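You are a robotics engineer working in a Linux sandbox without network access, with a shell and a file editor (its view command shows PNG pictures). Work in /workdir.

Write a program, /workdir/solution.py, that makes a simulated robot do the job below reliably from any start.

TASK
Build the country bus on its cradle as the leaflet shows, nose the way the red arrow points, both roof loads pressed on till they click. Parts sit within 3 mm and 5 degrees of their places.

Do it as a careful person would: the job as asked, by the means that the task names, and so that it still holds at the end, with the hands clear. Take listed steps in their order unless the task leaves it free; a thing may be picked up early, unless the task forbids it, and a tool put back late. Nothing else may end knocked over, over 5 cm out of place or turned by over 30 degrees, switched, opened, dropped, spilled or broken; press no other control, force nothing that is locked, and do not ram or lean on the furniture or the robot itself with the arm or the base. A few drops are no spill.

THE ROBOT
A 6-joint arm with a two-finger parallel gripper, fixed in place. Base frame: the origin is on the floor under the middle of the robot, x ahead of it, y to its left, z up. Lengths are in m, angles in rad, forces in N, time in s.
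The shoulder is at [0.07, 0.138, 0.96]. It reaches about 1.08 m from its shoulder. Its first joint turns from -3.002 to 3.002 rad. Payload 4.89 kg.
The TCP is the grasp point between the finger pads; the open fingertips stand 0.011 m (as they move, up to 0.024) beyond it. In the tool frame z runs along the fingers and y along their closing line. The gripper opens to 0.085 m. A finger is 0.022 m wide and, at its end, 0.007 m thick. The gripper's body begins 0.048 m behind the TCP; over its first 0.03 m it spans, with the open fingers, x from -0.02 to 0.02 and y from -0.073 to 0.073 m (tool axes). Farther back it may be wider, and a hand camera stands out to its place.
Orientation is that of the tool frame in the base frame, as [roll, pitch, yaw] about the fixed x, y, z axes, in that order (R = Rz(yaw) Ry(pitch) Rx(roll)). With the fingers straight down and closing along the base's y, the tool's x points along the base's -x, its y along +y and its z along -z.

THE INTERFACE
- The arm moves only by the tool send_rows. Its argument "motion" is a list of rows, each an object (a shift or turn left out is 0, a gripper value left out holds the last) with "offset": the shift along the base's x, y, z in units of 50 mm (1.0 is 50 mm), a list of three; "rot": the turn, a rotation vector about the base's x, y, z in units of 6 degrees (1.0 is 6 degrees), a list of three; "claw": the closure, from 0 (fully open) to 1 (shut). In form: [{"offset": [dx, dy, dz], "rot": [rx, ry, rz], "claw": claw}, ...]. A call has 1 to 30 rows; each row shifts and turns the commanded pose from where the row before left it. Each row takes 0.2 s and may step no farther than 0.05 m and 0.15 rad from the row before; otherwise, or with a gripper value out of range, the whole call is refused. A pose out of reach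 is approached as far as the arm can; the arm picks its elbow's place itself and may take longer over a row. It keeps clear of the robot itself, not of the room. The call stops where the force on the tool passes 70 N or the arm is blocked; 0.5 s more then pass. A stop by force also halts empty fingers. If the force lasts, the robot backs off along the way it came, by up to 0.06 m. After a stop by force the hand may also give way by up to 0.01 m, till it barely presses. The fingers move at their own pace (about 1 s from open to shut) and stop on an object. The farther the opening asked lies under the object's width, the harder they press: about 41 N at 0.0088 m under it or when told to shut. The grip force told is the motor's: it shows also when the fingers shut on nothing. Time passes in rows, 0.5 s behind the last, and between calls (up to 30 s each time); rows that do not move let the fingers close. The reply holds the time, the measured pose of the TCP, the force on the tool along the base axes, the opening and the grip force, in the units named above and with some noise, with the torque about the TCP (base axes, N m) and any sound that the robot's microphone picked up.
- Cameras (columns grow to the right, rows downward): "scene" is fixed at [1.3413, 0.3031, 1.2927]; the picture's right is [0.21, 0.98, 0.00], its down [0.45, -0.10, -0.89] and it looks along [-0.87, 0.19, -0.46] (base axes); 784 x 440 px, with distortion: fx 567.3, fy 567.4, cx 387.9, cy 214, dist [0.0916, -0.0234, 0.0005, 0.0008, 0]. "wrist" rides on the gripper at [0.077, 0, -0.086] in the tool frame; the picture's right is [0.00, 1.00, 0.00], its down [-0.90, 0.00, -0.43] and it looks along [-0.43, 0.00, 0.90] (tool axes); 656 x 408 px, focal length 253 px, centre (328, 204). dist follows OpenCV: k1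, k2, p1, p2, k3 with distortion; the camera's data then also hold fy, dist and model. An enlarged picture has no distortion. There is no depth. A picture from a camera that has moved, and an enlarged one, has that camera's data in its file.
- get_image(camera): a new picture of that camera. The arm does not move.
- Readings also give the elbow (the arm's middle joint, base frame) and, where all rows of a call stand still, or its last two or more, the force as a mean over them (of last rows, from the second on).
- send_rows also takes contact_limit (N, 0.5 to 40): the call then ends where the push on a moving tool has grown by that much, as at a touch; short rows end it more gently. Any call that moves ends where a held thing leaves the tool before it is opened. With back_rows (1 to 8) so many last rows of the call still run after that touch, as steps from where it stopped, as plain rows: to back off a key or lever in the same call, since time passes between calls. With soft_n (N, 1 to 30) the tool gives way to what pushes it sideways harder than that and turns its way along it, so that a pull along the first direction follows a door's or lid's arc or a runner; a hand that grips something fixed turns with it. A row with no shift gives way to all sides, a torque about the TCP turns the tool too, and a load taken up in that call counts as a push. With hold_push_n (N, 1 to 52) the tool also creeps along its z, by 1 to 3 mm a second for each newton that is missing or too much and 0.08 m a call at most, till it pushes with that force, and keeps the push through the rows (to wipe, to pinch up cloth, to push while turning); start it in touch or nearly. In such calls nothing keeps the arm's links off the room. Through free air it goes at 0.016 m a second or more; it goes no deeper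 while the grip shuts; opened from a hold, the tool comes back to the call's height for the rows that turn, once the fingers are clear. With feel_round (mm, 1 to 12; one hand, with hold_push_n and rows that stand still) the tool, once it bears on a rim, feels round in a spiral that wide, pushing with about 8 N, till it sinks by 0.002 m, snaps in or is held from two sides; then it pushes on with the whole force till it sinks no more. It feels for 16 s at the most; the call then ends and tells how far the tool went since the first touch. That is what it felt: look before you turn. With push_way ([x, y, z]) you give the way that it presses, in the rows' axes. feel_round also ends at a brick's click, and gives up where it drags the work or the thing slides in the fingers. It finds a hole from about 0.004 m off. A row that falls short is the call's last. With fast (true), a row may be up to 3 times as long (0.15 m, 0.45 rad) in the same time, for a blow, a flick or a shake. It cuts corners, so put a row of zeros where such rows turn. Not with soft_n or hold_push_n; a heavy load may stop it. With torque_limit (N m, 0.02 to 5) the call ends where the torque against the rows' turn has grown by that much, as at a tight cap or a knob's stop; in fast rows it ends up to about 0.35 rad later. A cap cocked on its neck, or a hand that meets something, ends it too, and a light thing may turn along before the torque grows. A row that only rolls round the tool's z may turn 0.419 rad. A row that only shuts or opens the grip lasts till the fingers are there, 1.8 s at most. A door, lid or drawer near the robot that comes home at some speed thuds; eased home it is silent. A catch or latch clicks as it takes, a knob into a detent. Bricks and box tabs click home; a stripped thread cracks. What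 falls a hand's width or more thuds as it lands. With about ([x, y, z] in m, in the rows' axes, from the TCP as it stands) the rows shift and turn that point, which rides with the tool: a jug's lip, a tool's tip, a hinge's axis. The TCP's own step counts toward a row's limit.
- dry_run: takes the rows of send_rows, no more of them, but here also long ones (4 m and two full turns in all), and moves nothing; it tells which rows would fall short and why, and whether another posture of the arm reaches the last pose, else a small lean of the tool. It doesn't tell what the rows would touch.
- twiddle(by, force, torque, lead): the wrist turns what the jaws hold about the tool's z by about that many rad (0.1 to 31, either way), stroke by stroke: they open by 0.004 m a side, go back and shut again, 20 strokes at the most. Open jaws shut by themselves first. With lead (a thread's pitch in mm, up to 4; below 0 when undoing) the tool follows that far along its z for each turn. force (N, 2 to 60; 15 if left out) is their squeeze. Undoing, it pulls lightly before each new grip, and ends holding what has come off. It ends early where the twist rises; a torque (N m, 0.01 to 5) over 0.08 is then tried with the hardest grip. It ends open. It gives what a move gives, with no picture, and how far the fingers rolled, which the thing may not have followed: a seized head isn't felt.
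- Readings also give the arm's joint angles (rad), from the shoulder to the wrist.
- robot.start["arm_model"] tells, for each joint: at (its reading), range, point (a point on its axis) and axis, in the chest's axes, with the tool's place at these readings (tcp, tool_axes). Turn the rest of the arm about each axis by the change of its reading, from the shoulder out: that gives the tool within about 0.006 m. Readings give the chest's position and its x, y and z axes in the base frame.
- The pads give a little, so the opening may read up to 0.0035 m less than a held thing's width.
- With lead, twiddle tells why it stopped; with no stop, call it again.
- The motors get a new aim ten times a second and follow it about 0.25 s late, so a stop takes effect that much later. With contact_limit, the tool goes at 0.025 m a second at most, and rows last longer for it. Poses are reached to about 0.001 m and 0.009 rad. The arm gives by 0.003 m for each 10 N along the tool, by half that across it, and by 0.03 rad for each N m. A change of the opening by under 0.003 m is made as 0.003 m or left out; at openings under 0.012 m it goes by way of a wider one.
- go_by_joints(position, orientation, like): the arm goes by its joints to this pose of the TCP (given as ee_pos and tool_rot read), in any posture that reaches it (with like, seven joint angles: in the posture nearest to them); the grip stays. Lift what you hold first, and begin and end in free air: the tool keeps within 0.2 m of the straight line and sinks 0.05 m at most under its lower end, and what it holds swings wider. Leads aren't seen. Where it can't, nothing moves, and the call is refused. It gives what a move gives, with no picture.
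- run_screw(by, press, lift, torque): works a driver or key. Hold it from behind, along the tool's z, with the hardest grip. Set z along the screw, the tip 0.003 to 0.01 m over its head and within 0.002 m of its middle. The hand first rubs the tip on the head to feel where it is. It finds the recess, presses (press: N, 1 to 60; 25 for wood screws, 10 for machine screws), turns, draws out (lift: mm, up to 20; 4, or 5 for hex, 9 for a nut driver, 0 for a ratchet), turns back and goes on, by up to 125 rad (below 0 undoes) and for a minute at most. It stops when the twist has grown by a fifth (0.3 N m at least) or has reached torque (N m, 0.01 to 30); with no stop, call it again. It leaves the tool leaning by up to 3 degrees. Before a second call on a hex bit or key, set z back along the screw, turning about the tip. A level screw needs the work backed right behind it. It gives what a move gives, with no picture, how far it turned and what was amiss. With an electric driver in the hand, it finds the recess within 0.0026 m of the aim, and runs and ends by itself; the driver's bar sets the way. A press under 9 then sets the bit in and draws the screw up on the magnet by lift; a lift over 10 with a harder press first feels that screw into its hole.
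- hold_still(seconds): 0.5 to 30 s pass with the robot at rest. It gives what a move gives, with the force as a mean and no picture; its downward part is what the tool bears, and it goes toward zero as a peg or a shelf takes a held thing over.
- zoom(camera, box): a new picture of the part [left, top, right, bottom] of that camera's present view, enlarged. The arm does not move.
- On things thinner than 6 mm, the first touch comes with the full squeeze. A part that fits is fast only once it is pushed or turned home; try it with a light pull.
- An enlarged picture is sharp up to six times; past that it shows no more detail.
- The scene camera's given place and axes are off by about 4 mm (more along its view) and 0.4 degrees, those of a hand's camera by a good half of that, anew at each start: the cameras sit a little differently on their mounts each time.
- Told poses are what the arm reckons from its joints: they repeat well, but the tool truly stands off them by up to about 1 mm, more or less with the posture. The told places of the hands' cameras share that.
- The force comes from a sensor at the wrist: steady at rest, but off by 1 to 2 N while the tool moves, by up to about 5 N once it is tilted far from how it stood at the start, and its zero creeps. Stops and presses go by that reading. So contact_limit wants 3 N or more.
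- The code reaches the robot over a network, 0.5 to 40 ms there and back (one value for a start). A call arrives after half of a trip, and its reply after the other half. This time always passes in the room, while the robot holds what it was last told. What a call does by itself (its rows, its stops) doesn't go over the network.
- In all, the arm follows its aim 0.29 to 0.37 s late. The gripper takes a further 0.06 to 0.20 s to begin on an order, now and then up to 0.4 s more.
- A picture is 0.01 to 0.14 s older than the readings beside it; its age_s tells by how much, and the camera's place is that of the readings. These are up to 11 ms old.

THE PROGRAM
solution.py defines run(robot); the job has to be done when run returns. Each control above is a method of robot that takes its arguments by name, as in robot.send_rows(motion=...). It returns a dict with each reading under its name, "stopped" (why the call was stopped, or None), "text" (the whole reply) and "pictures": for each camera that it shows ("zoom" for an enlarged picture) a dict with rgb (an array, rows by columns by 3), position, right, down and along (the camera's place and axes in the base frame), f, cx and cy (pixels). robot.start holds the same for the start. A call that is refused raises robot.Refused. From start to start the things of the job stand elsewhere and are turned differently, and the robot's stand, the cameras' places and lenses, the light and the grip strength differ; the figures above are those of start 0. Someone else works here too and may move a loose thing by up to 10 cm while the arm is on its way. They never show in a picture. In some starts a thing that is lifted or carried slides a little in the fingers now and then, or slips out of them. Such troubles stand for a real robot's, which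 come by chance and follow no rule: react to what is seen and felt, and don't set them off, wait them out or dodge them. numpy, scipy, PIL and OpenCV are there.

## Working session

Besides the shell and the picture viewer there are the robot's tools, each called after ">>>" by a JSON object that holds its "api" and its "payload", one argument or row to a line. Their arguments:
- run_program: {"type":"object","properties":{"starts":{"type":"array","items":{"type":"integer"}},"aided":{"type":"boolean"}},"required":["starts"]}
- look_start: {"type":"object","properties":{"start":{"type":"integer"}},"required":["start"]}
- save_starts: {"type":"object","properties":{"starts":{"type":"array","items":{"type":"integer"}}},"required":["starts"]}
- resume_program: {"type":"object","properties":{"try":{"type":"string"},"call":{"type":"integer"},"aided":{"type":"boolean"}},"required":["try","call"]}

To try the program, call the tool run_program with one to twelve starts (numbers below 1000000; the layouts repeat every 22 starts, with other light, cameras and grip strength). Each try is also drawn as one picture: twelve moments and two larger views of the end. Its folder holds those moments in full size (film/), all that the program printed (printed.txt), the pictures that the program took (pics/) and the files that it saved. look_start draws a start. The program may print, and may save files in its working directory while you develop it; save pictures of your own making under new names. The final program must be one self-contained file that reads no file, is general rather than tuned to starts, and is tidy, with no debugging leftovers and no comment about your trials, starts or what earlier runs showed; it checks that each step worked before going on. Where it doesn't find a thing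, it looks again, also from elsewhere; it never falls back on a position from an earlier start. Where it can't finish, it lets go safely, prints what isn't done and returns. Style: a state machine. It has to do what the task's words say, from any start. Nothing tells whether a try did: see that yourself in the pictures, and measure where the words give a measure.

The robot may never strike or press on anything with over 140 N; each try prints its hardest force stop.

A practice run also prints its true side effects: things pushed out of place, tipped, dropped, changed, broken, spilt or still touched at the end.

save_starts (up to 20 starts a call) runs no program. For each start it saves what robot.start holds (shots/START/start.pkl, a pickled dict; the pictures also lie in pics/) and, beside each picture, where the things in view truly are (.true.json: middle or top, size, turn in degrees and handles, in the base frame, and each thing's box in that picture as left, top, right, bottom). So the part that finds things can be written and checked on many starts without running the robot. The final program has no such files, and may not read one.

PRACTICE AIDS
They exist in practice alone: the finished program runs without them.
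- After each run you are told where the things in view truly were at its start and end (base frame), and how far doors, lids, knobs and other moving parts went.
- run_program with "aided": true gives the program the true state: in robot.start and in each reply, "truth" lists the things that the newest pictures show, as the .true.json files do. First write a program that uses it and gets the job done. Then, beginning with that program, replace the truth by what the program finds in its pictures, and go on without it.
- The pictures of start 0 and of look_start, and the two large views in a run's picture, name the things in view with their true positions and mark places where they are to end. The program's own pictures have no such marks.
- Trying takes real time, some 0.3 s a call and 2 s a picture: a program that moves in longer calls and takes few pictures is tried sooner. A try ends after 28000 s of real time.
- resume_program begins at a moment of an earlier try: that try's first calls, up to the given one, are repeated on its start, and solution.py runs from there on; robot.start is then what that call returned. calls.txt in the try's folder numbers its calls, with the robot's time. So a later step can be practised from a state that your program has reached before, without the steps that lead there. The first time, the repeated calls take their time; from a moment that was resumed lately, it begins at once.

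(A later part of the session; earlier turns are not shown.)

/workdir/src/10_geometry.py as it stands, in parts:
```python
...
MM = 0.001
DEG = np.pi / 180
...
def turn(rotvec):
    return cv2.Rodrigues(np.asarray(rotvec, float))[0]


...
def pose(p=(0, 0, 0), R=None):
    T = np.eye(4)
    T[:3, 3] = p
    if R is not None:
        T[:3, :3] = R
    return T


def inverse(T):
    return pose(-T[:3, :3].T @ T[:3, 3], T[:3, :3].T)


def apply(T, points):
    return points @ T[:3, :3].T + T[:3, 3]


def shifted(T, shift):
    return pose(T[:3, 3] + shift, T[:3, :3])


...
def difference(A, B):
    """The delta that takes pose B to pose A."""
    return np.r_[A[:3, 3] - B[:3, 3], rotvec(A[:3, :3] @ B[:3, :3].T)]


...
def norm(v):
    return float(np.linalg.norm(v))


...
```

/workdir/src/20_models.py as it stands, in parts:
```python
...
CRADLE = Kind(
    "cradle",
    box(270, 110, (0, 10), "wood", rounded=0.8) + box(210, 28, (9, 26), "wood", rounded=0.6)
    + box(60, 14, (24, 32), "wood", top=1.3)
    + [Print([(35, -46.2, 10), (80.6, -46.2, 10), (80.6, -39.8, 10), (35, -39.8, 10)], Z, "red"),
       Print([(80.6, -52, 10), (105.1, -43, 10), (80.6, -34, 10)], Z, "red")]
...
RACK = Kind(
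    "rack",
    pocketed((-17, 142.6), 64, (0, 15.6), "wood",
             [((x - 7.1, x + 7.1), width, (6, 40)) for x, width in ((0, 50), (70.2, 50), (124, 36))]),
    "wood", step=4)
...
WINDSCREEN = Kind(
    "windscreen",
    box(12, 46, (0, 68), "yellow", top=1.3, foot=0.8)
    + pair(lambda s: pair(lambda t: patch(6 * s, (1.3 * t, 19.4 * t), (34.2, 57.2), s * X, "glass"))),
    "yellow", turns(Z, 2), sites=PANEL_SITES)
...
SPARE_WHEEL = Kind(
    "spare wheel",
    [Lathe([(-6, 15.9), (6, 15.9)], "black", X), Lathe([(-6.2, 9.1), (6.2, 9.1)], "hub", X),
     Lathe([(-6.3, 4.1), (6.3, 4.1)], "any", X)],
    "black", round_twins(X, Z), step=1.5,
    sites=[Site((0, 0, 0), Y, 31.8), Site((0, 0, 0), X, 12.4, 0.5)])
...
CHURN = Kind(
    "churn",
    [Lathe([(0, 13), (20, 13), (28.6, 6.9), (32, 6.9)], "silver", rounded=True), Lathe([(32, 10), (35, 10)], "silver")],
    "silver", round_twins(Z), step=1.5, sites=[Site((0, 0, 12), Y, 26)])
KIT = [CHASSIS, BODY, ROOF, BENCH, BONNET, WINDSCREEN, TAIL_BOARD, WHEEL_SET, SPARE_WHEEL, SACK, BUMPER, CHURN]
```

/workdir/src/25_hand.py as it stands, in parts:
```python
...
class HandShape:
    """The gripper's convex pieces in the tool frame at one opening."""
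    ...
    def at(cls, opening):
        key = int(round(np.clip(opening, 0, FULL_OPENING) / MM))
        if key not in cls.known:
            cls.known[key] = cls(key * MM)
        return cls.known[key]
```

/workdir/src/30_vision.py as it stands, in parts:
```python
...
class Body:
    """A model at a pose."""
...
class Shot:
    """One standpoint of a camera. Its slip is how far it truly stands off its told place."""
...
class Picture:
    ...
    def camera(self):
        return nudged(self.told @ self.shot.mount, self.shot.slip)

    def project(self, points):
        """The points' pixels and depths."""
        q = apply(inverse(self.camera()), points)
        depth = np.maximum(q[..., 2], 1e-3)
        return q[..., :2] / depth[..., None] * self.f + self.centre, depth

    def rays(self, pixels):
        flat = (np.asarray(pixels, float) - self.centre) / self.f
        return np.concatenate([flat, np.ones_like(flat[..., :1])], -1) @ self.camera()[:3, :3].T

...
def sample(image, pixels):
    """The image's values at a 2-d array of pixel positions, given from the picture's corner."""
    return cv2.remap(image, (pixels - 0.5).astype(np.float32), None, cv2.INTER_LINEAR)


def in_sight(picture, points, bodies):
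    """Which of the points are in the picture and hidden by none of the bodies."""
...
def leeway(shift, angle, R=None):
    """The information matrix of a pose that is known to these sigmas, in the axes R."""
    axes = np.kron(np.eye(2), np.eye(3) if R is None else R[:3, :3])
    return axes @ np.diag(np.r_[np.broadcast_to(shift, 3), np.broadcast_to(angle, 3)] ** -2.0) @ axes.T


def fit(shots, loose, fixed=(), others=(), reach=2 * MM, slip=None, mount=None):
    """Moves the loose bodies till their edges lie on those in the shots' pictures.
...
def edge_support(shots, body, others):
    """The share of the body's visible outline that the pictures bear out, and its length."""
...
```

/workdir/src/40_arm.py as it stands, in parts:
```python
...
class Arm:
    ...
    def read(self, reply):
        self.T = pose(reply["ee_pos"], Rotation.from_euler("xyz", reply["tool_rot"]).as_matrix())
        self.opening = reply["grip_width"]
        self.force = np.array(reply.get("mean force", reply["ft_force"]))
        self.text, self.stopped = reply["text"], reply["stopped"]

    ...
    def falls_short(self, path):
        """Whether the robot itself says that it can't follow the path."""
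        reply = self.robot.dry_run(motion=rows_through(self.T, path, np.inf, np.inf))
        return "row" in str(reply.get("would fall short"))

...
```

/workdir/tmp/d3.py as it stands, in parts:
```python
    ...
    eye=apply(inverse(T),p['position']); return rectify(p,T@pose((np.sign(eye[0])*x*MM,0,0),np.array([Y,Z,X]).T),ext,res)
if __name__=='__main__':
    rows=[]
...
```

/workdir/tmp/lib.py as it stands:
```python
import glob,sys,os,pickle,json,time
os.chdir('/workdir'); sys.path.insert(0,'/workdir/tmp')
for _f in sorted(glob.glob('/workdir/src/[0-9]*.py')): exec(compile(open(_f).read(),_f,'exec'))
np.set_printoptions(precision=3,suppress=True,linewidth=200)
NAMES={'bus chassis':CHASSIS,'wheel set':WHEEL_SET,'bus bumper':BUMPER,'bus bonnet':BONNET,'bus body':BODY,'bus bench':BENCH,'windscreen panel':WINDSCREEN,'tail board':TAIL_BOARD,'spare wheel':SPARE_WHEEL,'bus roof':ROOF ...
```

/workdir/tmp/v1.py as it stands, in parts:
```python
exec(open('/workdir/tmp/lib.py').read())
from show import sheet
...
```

View /workdir/tmp/a.png

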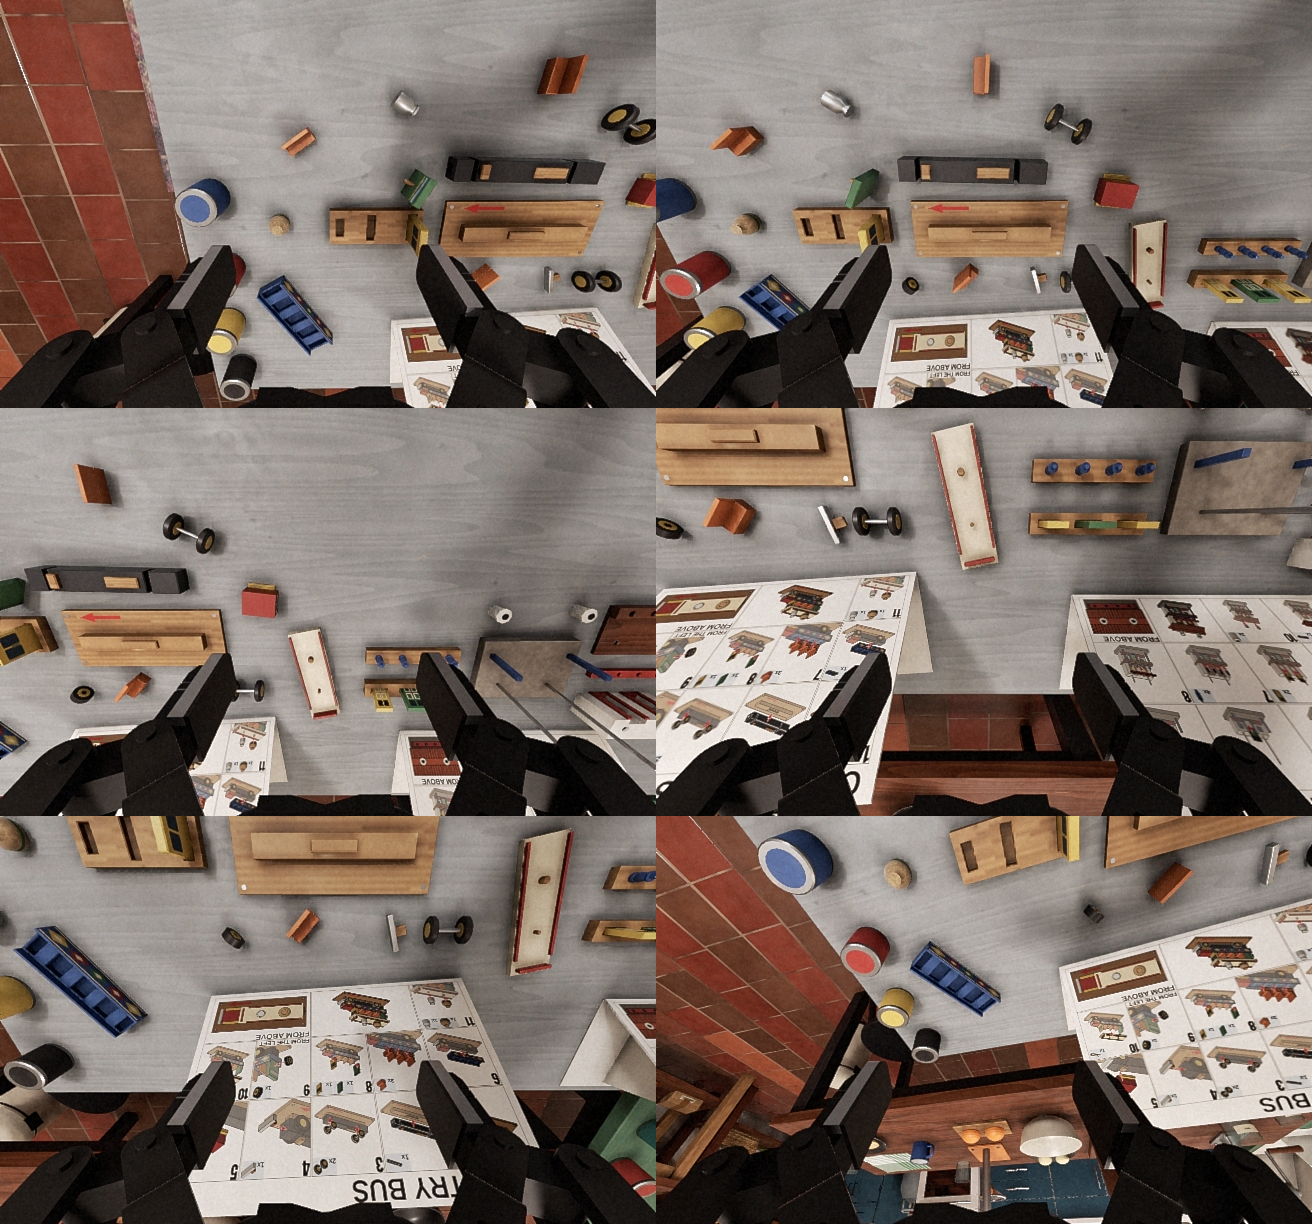

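View /workdir/tmp/b.png

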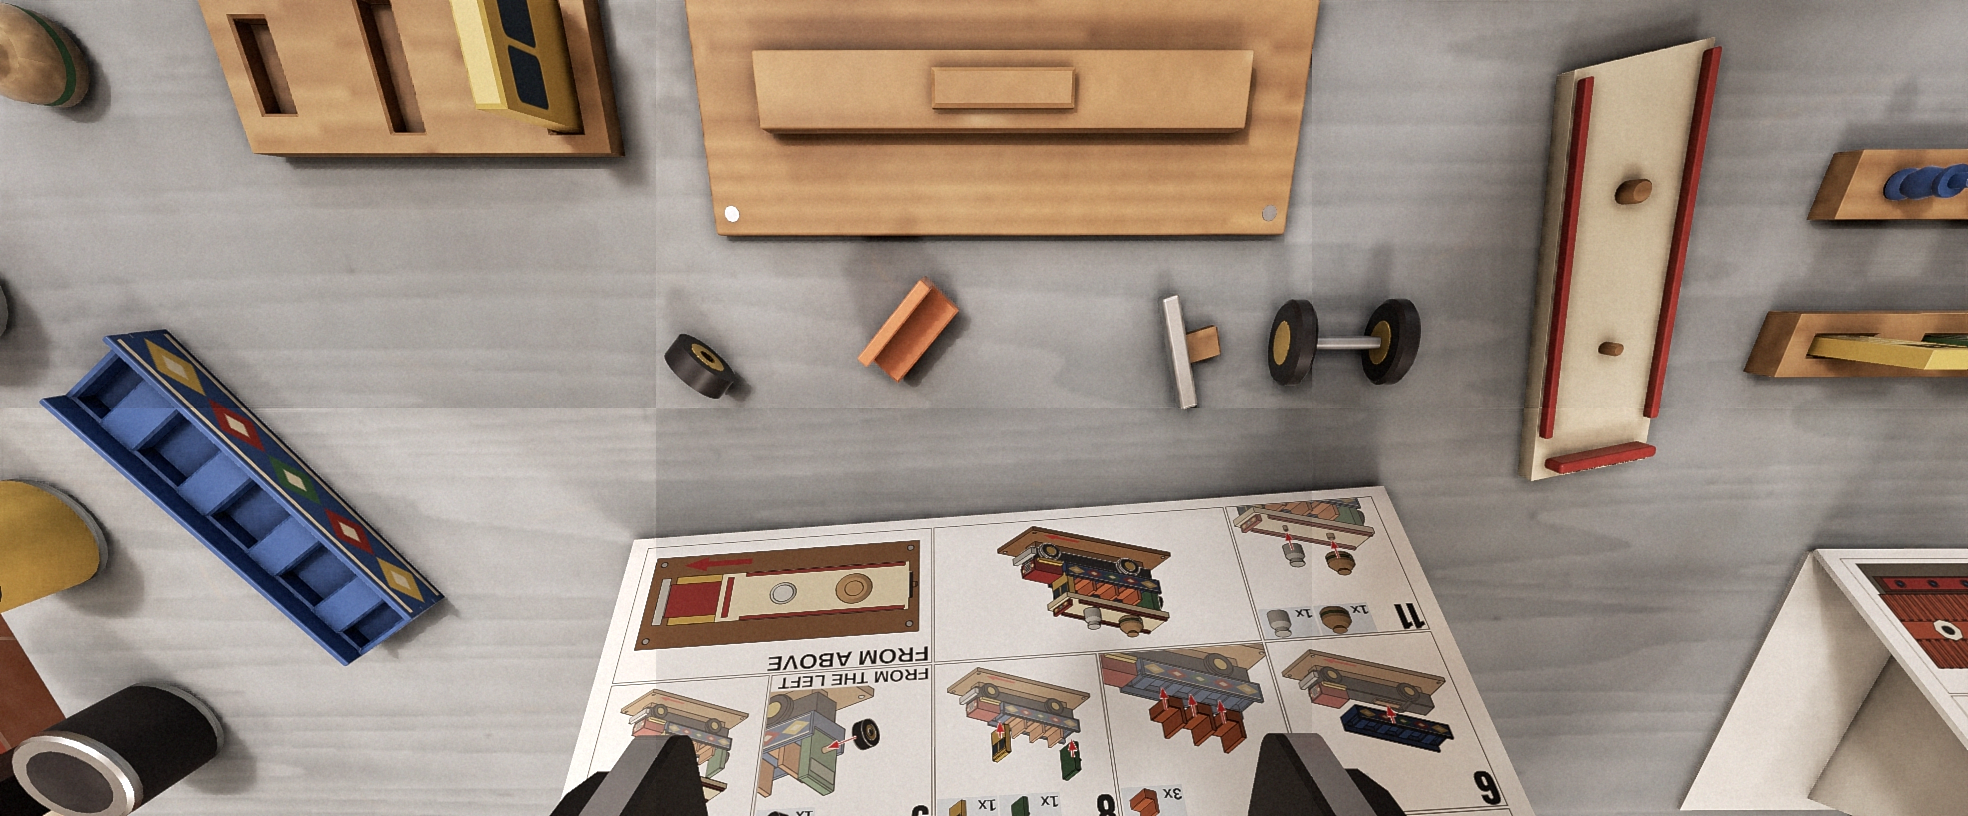

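```bash
cd /workdir
sed -i 's/return "row" in str(reply.get("would fall short"))/return "would fall short" in reply/' src/40_arm.py
cat > tmp/gt.py <<'E'
exec(open('/workdir/tmp/lib.py').read())
RUNS=sorted(glob.glob('runs/01[12]_start*'))
def truth_pose(t,k):
    R=turn(Z*t['yaw']*DEG)
    if k is CHURN: R=R@turn(Y*90*DEG)
    if k is SPARE_WHEEL and t['centre'][2]<0.75: R=R@turn(Y*90*DEG)
    return pose(np.array(t['centre'])-R@k.model.centre,R)
def load(run):
    D=pickle.load(open(run+'/x.pkl','rb')); mount=np.eye(4); shots=[]
    for d in D[1:]:
        s=Shot(mount,[Body(HandShape.at(d['opening']),d['T'])]); s.T=d['T']; Picture(d['wide'],s); s.tiles=d['tiles']; shots.append(s)
    return D,shots,mount
if __name__=='__main__':
  G={}
  for run in RUNS:
    D,shots,mount=load(run)
    B=[]
    for t in D[0]['truth']:
        if t['name'] in NAMES:
            k=NAMES[t['name']]; b=Body(k.model,truth_pose(t,k)); b.kind=k; B.append(b)
    ws=[b for b in B if b.kind is WINDSCREEN][0].T
    rk=Body(RACK.model,shifted(ws,Z*(0.74-ws[2,3]))); rk.kind=RACK
    S=[s for s in shots if s.tiles]
    for s in S:
        s.pictures=[]
        for b,t in s.tiles: Picture(t,s)
    fit(S,{},B,[rk],reach=3*MM,mount=leeway(5*MM,.5*DEG))
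    best=None
    for dx in (-.198,-.21,-.225,-.24):
        cr=Body(CRADLE.model,rk.T@pose((dx,.01,0))); cr.kind=CRADLE
        fit(S,{cr:leeway([.02,.02,1e-4],[1e-4,1e-4,.1])},(),B+[rk],reach=10*MM); sup=edge_support(S,cr,B)[0]
        if best is None or sup>best[0]: best=(sup,cr)
        if sup>.7: break
    cr=best[1]
    fit(S,{b:leeway([2*MM,2*MM,.2*MM],[.002,.002,.05]) for b in B+[rk,cr]},reach=1.5*MM,slip=leeway(.3*MM,.03*DEG))
    print(run,difference(mount,np.eye(4))*[1e3,1e3,1e3,57,57,57],'cradle in rack',difference(inverse(rk.T)@cr.T,np.eye(4))[[0,1,5]]*[1e3,1e3,57],[round(edge_support(S,b,B+[rk,cr])[0],2) for b in B+[rk,cr]],flush=True)
    G[run]=(mount,[(b.kind.name,b.T) for b in B+[rk,cr]])
  pickle.dump(G,open('tmp/gt.pkl','wb'))
E
time python3 tmp/gt.py
```

```text
runs/011_start12 [-2.489  2.692  1.479  0.083  0.028 -0.008] cradle in rack [-192.43     9.9      0.028] [0.8, 0.74, 0.83, 0.73, 0.88, 0.74, 0.85, 0.84, 0.79, 0.88, 0.86, 0.94, 0.89, 0.77, 0.82, 0.83, 0.82]
runs/011_start19 [ 0.32   0.627  2.848 -0.153  0.255  0.171] cradle in rack [-192.676    9.871    0.021] [0.79, 0.84, 0.85, 0.68, 0.8, 0.8, 0.91, 0.9, 0.88, 0.85, 0.83, 0.87, 0.81, 0.74, 0.75, 0.83, 0.86]
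runs/012_start14 [ 0.008 -0.353 -0.621  0.15   0.031  0.179] cradle in rack [-192.775    9.687    0.047] [0.81, 0.76, 0.85, 0.73, 0.86, 0.78, 0.9, 0.81, 0.82, 0.87, 0.85, 0.89, 0.85, 0.78, 0.8, 0.85, 0.9]
runs/012_start16 [-1.456  0.1    3.396  0.127  0.02   0.07 ] cradle in rack [-192.671    9.708    0.054] [0.75, 0.72, 0.77, 0.71, 0.78, 0.74, 0.79, 0.81, 0.84, 0.82, 0.92, 0.82, 0.8, 0.72, 0.72, 0.82, 0.83]
runs/012_start18 [-1.47  -0.059 -5.2   -0.004 -0.034  0.114] cradle in rack [-192.528    9.687    0.08 ] [0.81, 0.79, 0.85, 0.78, 0.82, 0.76, 0.88, 0.9, 0.83, 0.86, 0.85, 0.87, 0.82, 0.77, 0.79, 0.74, 0.88]
runs/012_start2 [ 2.013  0.913 -1.846  0.058 -0.109 -0.096] cradle in rack [-192.596    9.706    0.067] [0.72, 0.74, 0.74, 0.73, 0.79, 0.74, 0.92, 0.86, 0.77, 0.82, 0.73, 0.97, 0.82, 0.77, 0.73, 0.81, 0.84]
runs/012_start21 [-0.241 -1.435 -2.296 -0.121  0.091 -0.116] cradle in rack [-192.496    9.688    0.059] [0.81, 0.82, 0.81, 0.81, 0.83, 0.8, 0.85, 0.87, 0.84, 0.87, 0.94, 0.95, 0.85, 0.74, 0.8, 0.87, 0.91]
runs/012_start28 [-0.781  0.207 -4.623 -0.128 -0.227  0.187] cradle in rack [-192.628    9.759    0.053] [0.82, 0.86, 0.84, 0.6, 0.81, 0.74, 0.89, 0.91, 0.87, 0.88, 0.83, 0.9, 0.86, 0.81, 0.8, 0.82, 0.85]
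runs/012_start4 [-1.672  0.048 -1.58  -0.058  0.162  0.02 ] cradle in rack [-192.538    9.719    0.061] [0.87, 0.8, 0.75, 0.72, 0.83, 0.75, 0.72, 0.89, 0.79, 0.87, 0.83, 0.94, 0.79, 0.78, 0.74, 0.87, 0.88]
runs/012_start7 [-2.188  0.388 -3.982 -0.13  -0.07   0.004] cradle in rack [-192.585    9.701    0.053] [0.77, 0.72, 0.79, 0.74, 0.73, 0.74, 0.87, 0.78, 0.81, 0.86, 0.85, 0.9, 0.84, 0.71, 0.81, 0.78, 0.84]
real	1m13.027s
user	1m19.598s
sys	0m1.400s
```

```bash
cd /workdir && cat > tmp/cs.py <<'E'
__name__='x'
exec(open('/workdir/tmp/gt.py').read())
G=pickle.load(open('tmp/gt.pkl','rb')); K={k.name:k for k in KIT+[RACK,CRADLE]}
def lin(rgb): return (rgb.astype(np.float32)/255)**2.2
def grey_of(rgb):
    p=rgb[::4,::4].reshape(-1,3).astype(float); p=p[(p.min(1)>50)&(p.max(1)<250)]
    l=np.log(p); ch=l-l.mean(1,keepdims=True); c=np.zeros(3)
    for r in (.25,.15,.08,.05,.05):
        w=np.linalg.norm(ch-c,axis=1)<r; c=np.median(ch[w],0)
    return np.median(p[w],0)
out=[]
for run in RUNS:
    D,shots,mount=load(run); mount[:]=G[run][0]
    B=[Body(K[n].model,T) for n,T in G[run][1]]; gs=[]
    for s in shots:
        if not s.tiles: continue
        g0=grey_of(s.pictures[0].rgb); gs.append(g0)
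        for b,t in s.tiles:
            p=Picture(t,s); eye=p.camera()[:3,3]; im=cv2.GaussianBlur(p.rgb.astype(np.float32),(0,0),1.0)
            w=s.pictures[0].rgb[int(b[1]):int(b[3]),int(b[0]):int(b[2])]
            g=g0*p.rgb.reshape(-1,3).mean(0)/w.reshape(-1,3).mean(0)
            for (n,_),b in zip(G[run][1],B):
                pts=apply(b.T,b.model.skin); ok=((eye-pts)*(b.model.skin_normals@b.T[:3,:3].T)).sum(1)>0.25*np.linalg.norm(eye-pts,axis=1)
                ok[ok]=in_sight(p,pts[ok],B)
                if ok.sum()<20: continue
                c=sample(im,p.project(pts[ok])[0][None])[0]
                out.append((run,n,b.model.skin_colours[ok],c/g))
            px=np.random.rand(400,2)*p.size; r=p.rays(px); q=eye+r*((0.74-eye[2])/r[:,2])[:,None]
            loc=apply(inverse(B[-1].T),q); ok=(abs(loc[:,0]-.03)<.42)&(abs(loc[:,1]+.05)<.22); ok[ok]=in_sight(p,q[ok],B)
            if ok.any(): out.append((run,'table',np.full(ok.sum(),'table'),sample(im,px[ok][None])[0]/g))
    print(run,np.round(gs,0).tolist())
pickle.dump(out,open('tmp/cs.pkl','wb'))
E
time python3 tmp/cs.py; cat > tmp/cs2.py <<'E'
import pickle,numpy as np,cv2,collections
out=pickle.load(open('/workdir/tmp/cs.pkl','rb'))
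A=collections.defaultdict(list)
for run,n,cols,c in out:
    for col in set(cols): A[(col,n)].append((run,c[cols==col]))
for k in sorted(A):
    c=np.vstack([a for _,a in A[k]]).astype(np.float32); h=cv2.cvtColor(c[None],cv2.COLOR_RGB2HSV)[0]; h[:,0]=(h[:,0]+60)%360-60
    per=collections.defaultdict(list)
    for r,a in A[k]: per[r].append(a)
    med=np.array([np.median(cv2.cvtColor(np.vstack(v).astype(np.float32)[None],cv2.COLOR_RGB2HSV)[0]*1,0) for v in per.values()])
    q=np.percentile(h,[3,15,50,85,97],axis=0)
    print(f'{k[0]:7}{k[1]:12}','H',np.round(q[:,0]),'S',np.round(q[:,1],2),'V',np.round(q[:,2],2),'| run med H',np.round([med[:,0].min(),med[:,0].max()]),'S',np.round([med[:,1].min(),med[:,1].max()],2))
E
python3 tmp/cs2.py
```

```text
runs/011_start12 [[148.0, 142.0, 132.0], [120.0, 114.0, 105.0], [135.0, 129.0, 119.0], [137.0, 130.0, 119.0], [130.0, 123.0, 113.0], [137.0, 131.0, 120.0]]
runs/011_start19 [[164.0, 158.0, 154.0], [153.0, 148.0, 143.0], [156.0, 150.0, 145.0], [159.0, 152.0, 147.0], [158.0, 152.0, 148.0], [176.0, 171.0, 167.0]]
runs/012_start14 [[130.0, 131.0, 125.0], [130.0, 130.0, 124.0], [122.0, 122.0, 116.0], [130.0, 130.0, 124.0], [132.0, 131.0, 125.0], [145.0, 146.0, 140.0]]
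runs/012_start16 [[137.0, 141.0, 141.0], [143.0, 148.0, 148.0], [126.0, 130.0, 128.0], [139.0, 142.0, 141.0], [147.0, 151.0, 150.0], [160.0, 165.0, 164.0]]
runs/012_start18 [[187.0, 171.0, 157.0], [165.0, 152.0, 139.0], [160.0, 147.0, 134.0], [169.0, 154.0, 141.0], [180.0, 164.0, 150.0], [174.0, 159.0, 145.0]]
runs/012_start2 [[125.0, 131.0, 133.0], [137.0, 144.0, 146.0], [124.0, 130.0, 131.0], [138.0, 143.0, 144.0], [130.0, 136.0, 137.0], [132.0, 138.0, 140.0]]
runs/012_start21 [[133.0, 135.0, 137.0], [134.0, 136.0, 139.0], [120.0, 122.0, 123.0], [129.0, 130.0, 132.0], [128.0, 130.0, 132.0], [138.0, 140.0, 142.0]]
runs/012_start28 [[138.0, 135.0, 128.0], [129.0, 125.0, 118.0], [120.0, 117.0, 110.0], [140.0, 136.0, 128.0], [129.0, 125.0, 118.0], [145.0, 141.0, 133.0]]
runs/012_start4 [[134.0, 140.0, 138.0], [122.0, 127.0, 125.0], [124.0, 129.0, 127.0], [118.0, 122.0, 120.0], [127.0, 131.0, 129.0], [143.0, 148.0, 147.0]]
runs/012_start7 [[144.0, 134.0, 126.0], [140.0, 129.0, 121.0], [126.0, 117.0, 108.0], [128.0, 118.0, 110.0], [145.0, 134.0, 125.0], [147.0, 136.0, 127.0]]
any    body         H [-21.   4.  32. 134. 258.] S [0.04 0.07 0.22 0.6  0.78] V [0.27 0.37 0.54 0.74 0.86] | run med H [30. 41.] S [0.14 0.26]
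any    spare wheel  H [23. 30. 37. 40. 42.] S [0.5  0.6  0.71 0.84 0.92] V [0.05 0.14 0.34 0.56 0.75] | run med H [31. 41.] S [0.63 0.81]
any    tail board   H [ 75.  98. 198. 208. 210.] S [0.05 0.15 0.26 0.37 0.48] V [0.38 0.43 0.64 0.81 0.9 ] | run med H [185. 205.] S [0.24 0.28]
black  chassis      H [-47. -22.  10. 206. 281.] S [0.02 0.03 0.06 0.14 0.34] V [0.02 0.09 0.32 0.49 0.68] | run med H [ 15. 313.] S [0.04 0.1 ]
black  spare wheel  H [-11.  12.  23.  39. 214.] S [0.03 0.07 0.16 0.44 0.64] V [0.06 0.11 0.21 0.36 0.56] | run med H [21. 63.] S [0.1  0.27]
black  wheel set    H [-30.   3.  23.  53. 261.] S [0.02 0.05 0.14 0.31 0.58] V [0.04 0.09 0.2  0.35 0.55] | run med H [ 22. 182.] S [0.07 0.22]
blue   body         H [220. 221. 223. 225. 230.] S [0.22 0.39 0.5  0.71 0.84] V [0.16 0.3  0.67 0.97 1.07] | run med H [222. 224.] S [0.46 0.52]
cream  roof         H [31. 34. 37. 42. 50.] S [0.07 0.11 0.2  0.27 0.31] V [0.5  0.81 1.32 1.56 1.65] | run med H [35. 42.] S [0.13 0.25]
glass  windscreen   H [ 25.  35. 212. 220. 238.] S [0.05 0.17 0.35 0.49 0.6 ] V [0.11 0.14 0.2  0.28 0.48] | run med H [211. 215.] S [0.28 0.45]
green  sack         H [ 41.  49.  72. 101. 113.] S [0.21 0.28 0.37 0.48 0.56] V [0.11 0.17 0.25 0.34 0.44] | run med H [52. 86.] S [0.32 0.46]
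green  tail board   H [ 79. 106. 119. 129. 136.] S [0.2  0.26 0.31 0.4  0.48] V [0.18 0.27 0.4  0.73 0.93] | run med H [104. 128.] S [0.29 0.38]
grille bonnet       H [-36.   3.  17.  37. 254.] S [0.01 0.03 0.07 0.24 0.47] V [0.13 0.3  0.43 0.52 0.59] | run med H [ 15. 252.] S [0.03 0.12]
hub    spare wheel  H [30. 37. 39. 41. 44.] S [0.45 0.51 0.58 0.68 0.83] V [0.15 0.41 0.66 0.86 1.54] | run med H [38. 43.] S [0.5  0.61]
hub    wheel set    H [36. 37. 39. 41. 42.] S [0.48 0.53 0.6  0.68 0.76] V [0.29 0.41 0.65 0.89 1.02] | run med H [38. 41.] S [0.54 0.68]
orange bench        H [16. 18. 19. 20. 23.] S [0.41 0.55 0.67 0.77 0.83] V [0.36 0.51 0.75 1.24 1.45] | run med H [19. 19.] S [0.63 0.7 ]
red    bonnet       H [ 2.  3.  4.  6. 17.] S [0.36 0.57 0.67 0.76 0.85] V [0.3  0.45 0.92 1.19 1.33] | run med H [3. 4.] S [0.65 0.72]
red    cradle       H [1. 1. 3. 6. 9.] S [0.63 0.67 0.71 0.75 0.77] V [0.93 1.06 1.29 1.37 1.4 ] | run med H [3. 5.] S [0.67 0.74]
red    roof         H [ 3.  4.  6. 12. 19.] S [0.35 0.46 0.62 0.71 0.79] V [0.31 0.52 0.81 1.08 1.18] | run med H [5. 6.] S [0.59 0.64]
silver bumper       H [  6.  24.  31. 138. 235.] S [0.01 0.02 0.06 0.11 0.26] V [0.38 0.51 0.94 1.37 1.81] | run med H [28. 41.] S [0.04 0.08]
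silver churn        H [  5.  24.  33. 159. 220.] S [0.01 0.02 0.06 0.11 0.16] V [0.43 0.56 0.74 1.33 1.73] | run med H [26. 45.] S [0.03 0.09]
silver cradle       H [-24.   9.  22. 174. 258.] S [0.01 0.02 0.07 0.09 0.11] V [0.75 0.9  1.12 1.5  1.77] | run med H [20. 31.] S [0.04 0.08]
silver wheel set    H [-26.  11.  27. 142. 267.] S [0.01 0.02 0.06 0.17 0.5 ] V [0.33 0.48 0.73 1.19 1.5 ] | run med H [25. 36.] S [0.04 0.08]
table  table        H [-31.  17. 110. 228. 274.] S [0.   0.01 0.01 0.03 0.08] V [0.46 0.72 0.96 1.09 1.17] | run med H [ 77. 204.] S [0.01 0.02]
tan    sack         H [27. 29. 31. 36. 85.] S [0.19 0.29 0.39 0.45 0.53] V [0.19 0.35 0.81 1.09 1.23] | run med H [30. 32.] S [0.35 0.42]
wood   bumper       H [22. 26. 27. 29. 30.] S [0.3  0.42 0.49 0.58 0.72] V [0.16 0.42 0.83 1.09 1.2 ] | run med H [27. 28.] S [0.46 0.53]
wood   chassis      H [20. 26. 28. 30. 32.] S [0.35 0.43 0.48 0.54 0.67] V [0.19 0.56 1.   1.26 1.36] | run med H [27. 31.] S [0.44 0.49]
wood   cradle       H [25. 27. 28. 30. 32.] S [0.39 0.44 0.49 0.57 0.7 ] V [0.34 0.61 1.07 1.23 1.32] | run med H [28. 29.] S [0.45 0.5 ]
wood   rack         H [19. 26. 28. 30. 32.] S [0.41 0.45 0.5  0.65 0.84] V [0.18 0.35 0.99 1.22 1.31] | run med H [28. 28.] S [0.47 0.51]
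wood   roof         H [24. 26. 28. 30. 32.] S [0.37 0.46 0.57 0.68 0.74] V [0.24 0.37 0.58 0.94 1.16] | run med H [27. 29.] S [0.52 0.61]
wood   tail board   H [27. 28. 29. 36. 59.] S [0.31 0.43 0.49 0.57 0.65] V [0.21 0.39 0.64 0.92 1.08] | run med H [28. 30.] S [0.39 0.55]
yellow bonnet       H [21. 33. 38. 41. 43.] S [0.33 0.47 0.59 0.72 0.86] V [0.29 0.52 0.89 1.2  1.35] | run med H [36. 39.] S [0.55 0.66]
yellow windscreen   H [27. 35. 37. 42. 46.] S [0.42 0.53 0.66 0.76 0.87] V [0.24 0.48 0.78 1.24 1.55] | run med H [36. 39.] S [0.63 0.69]
real	0m7.510s
user	0m7.228s
sys	0m0.302s
```

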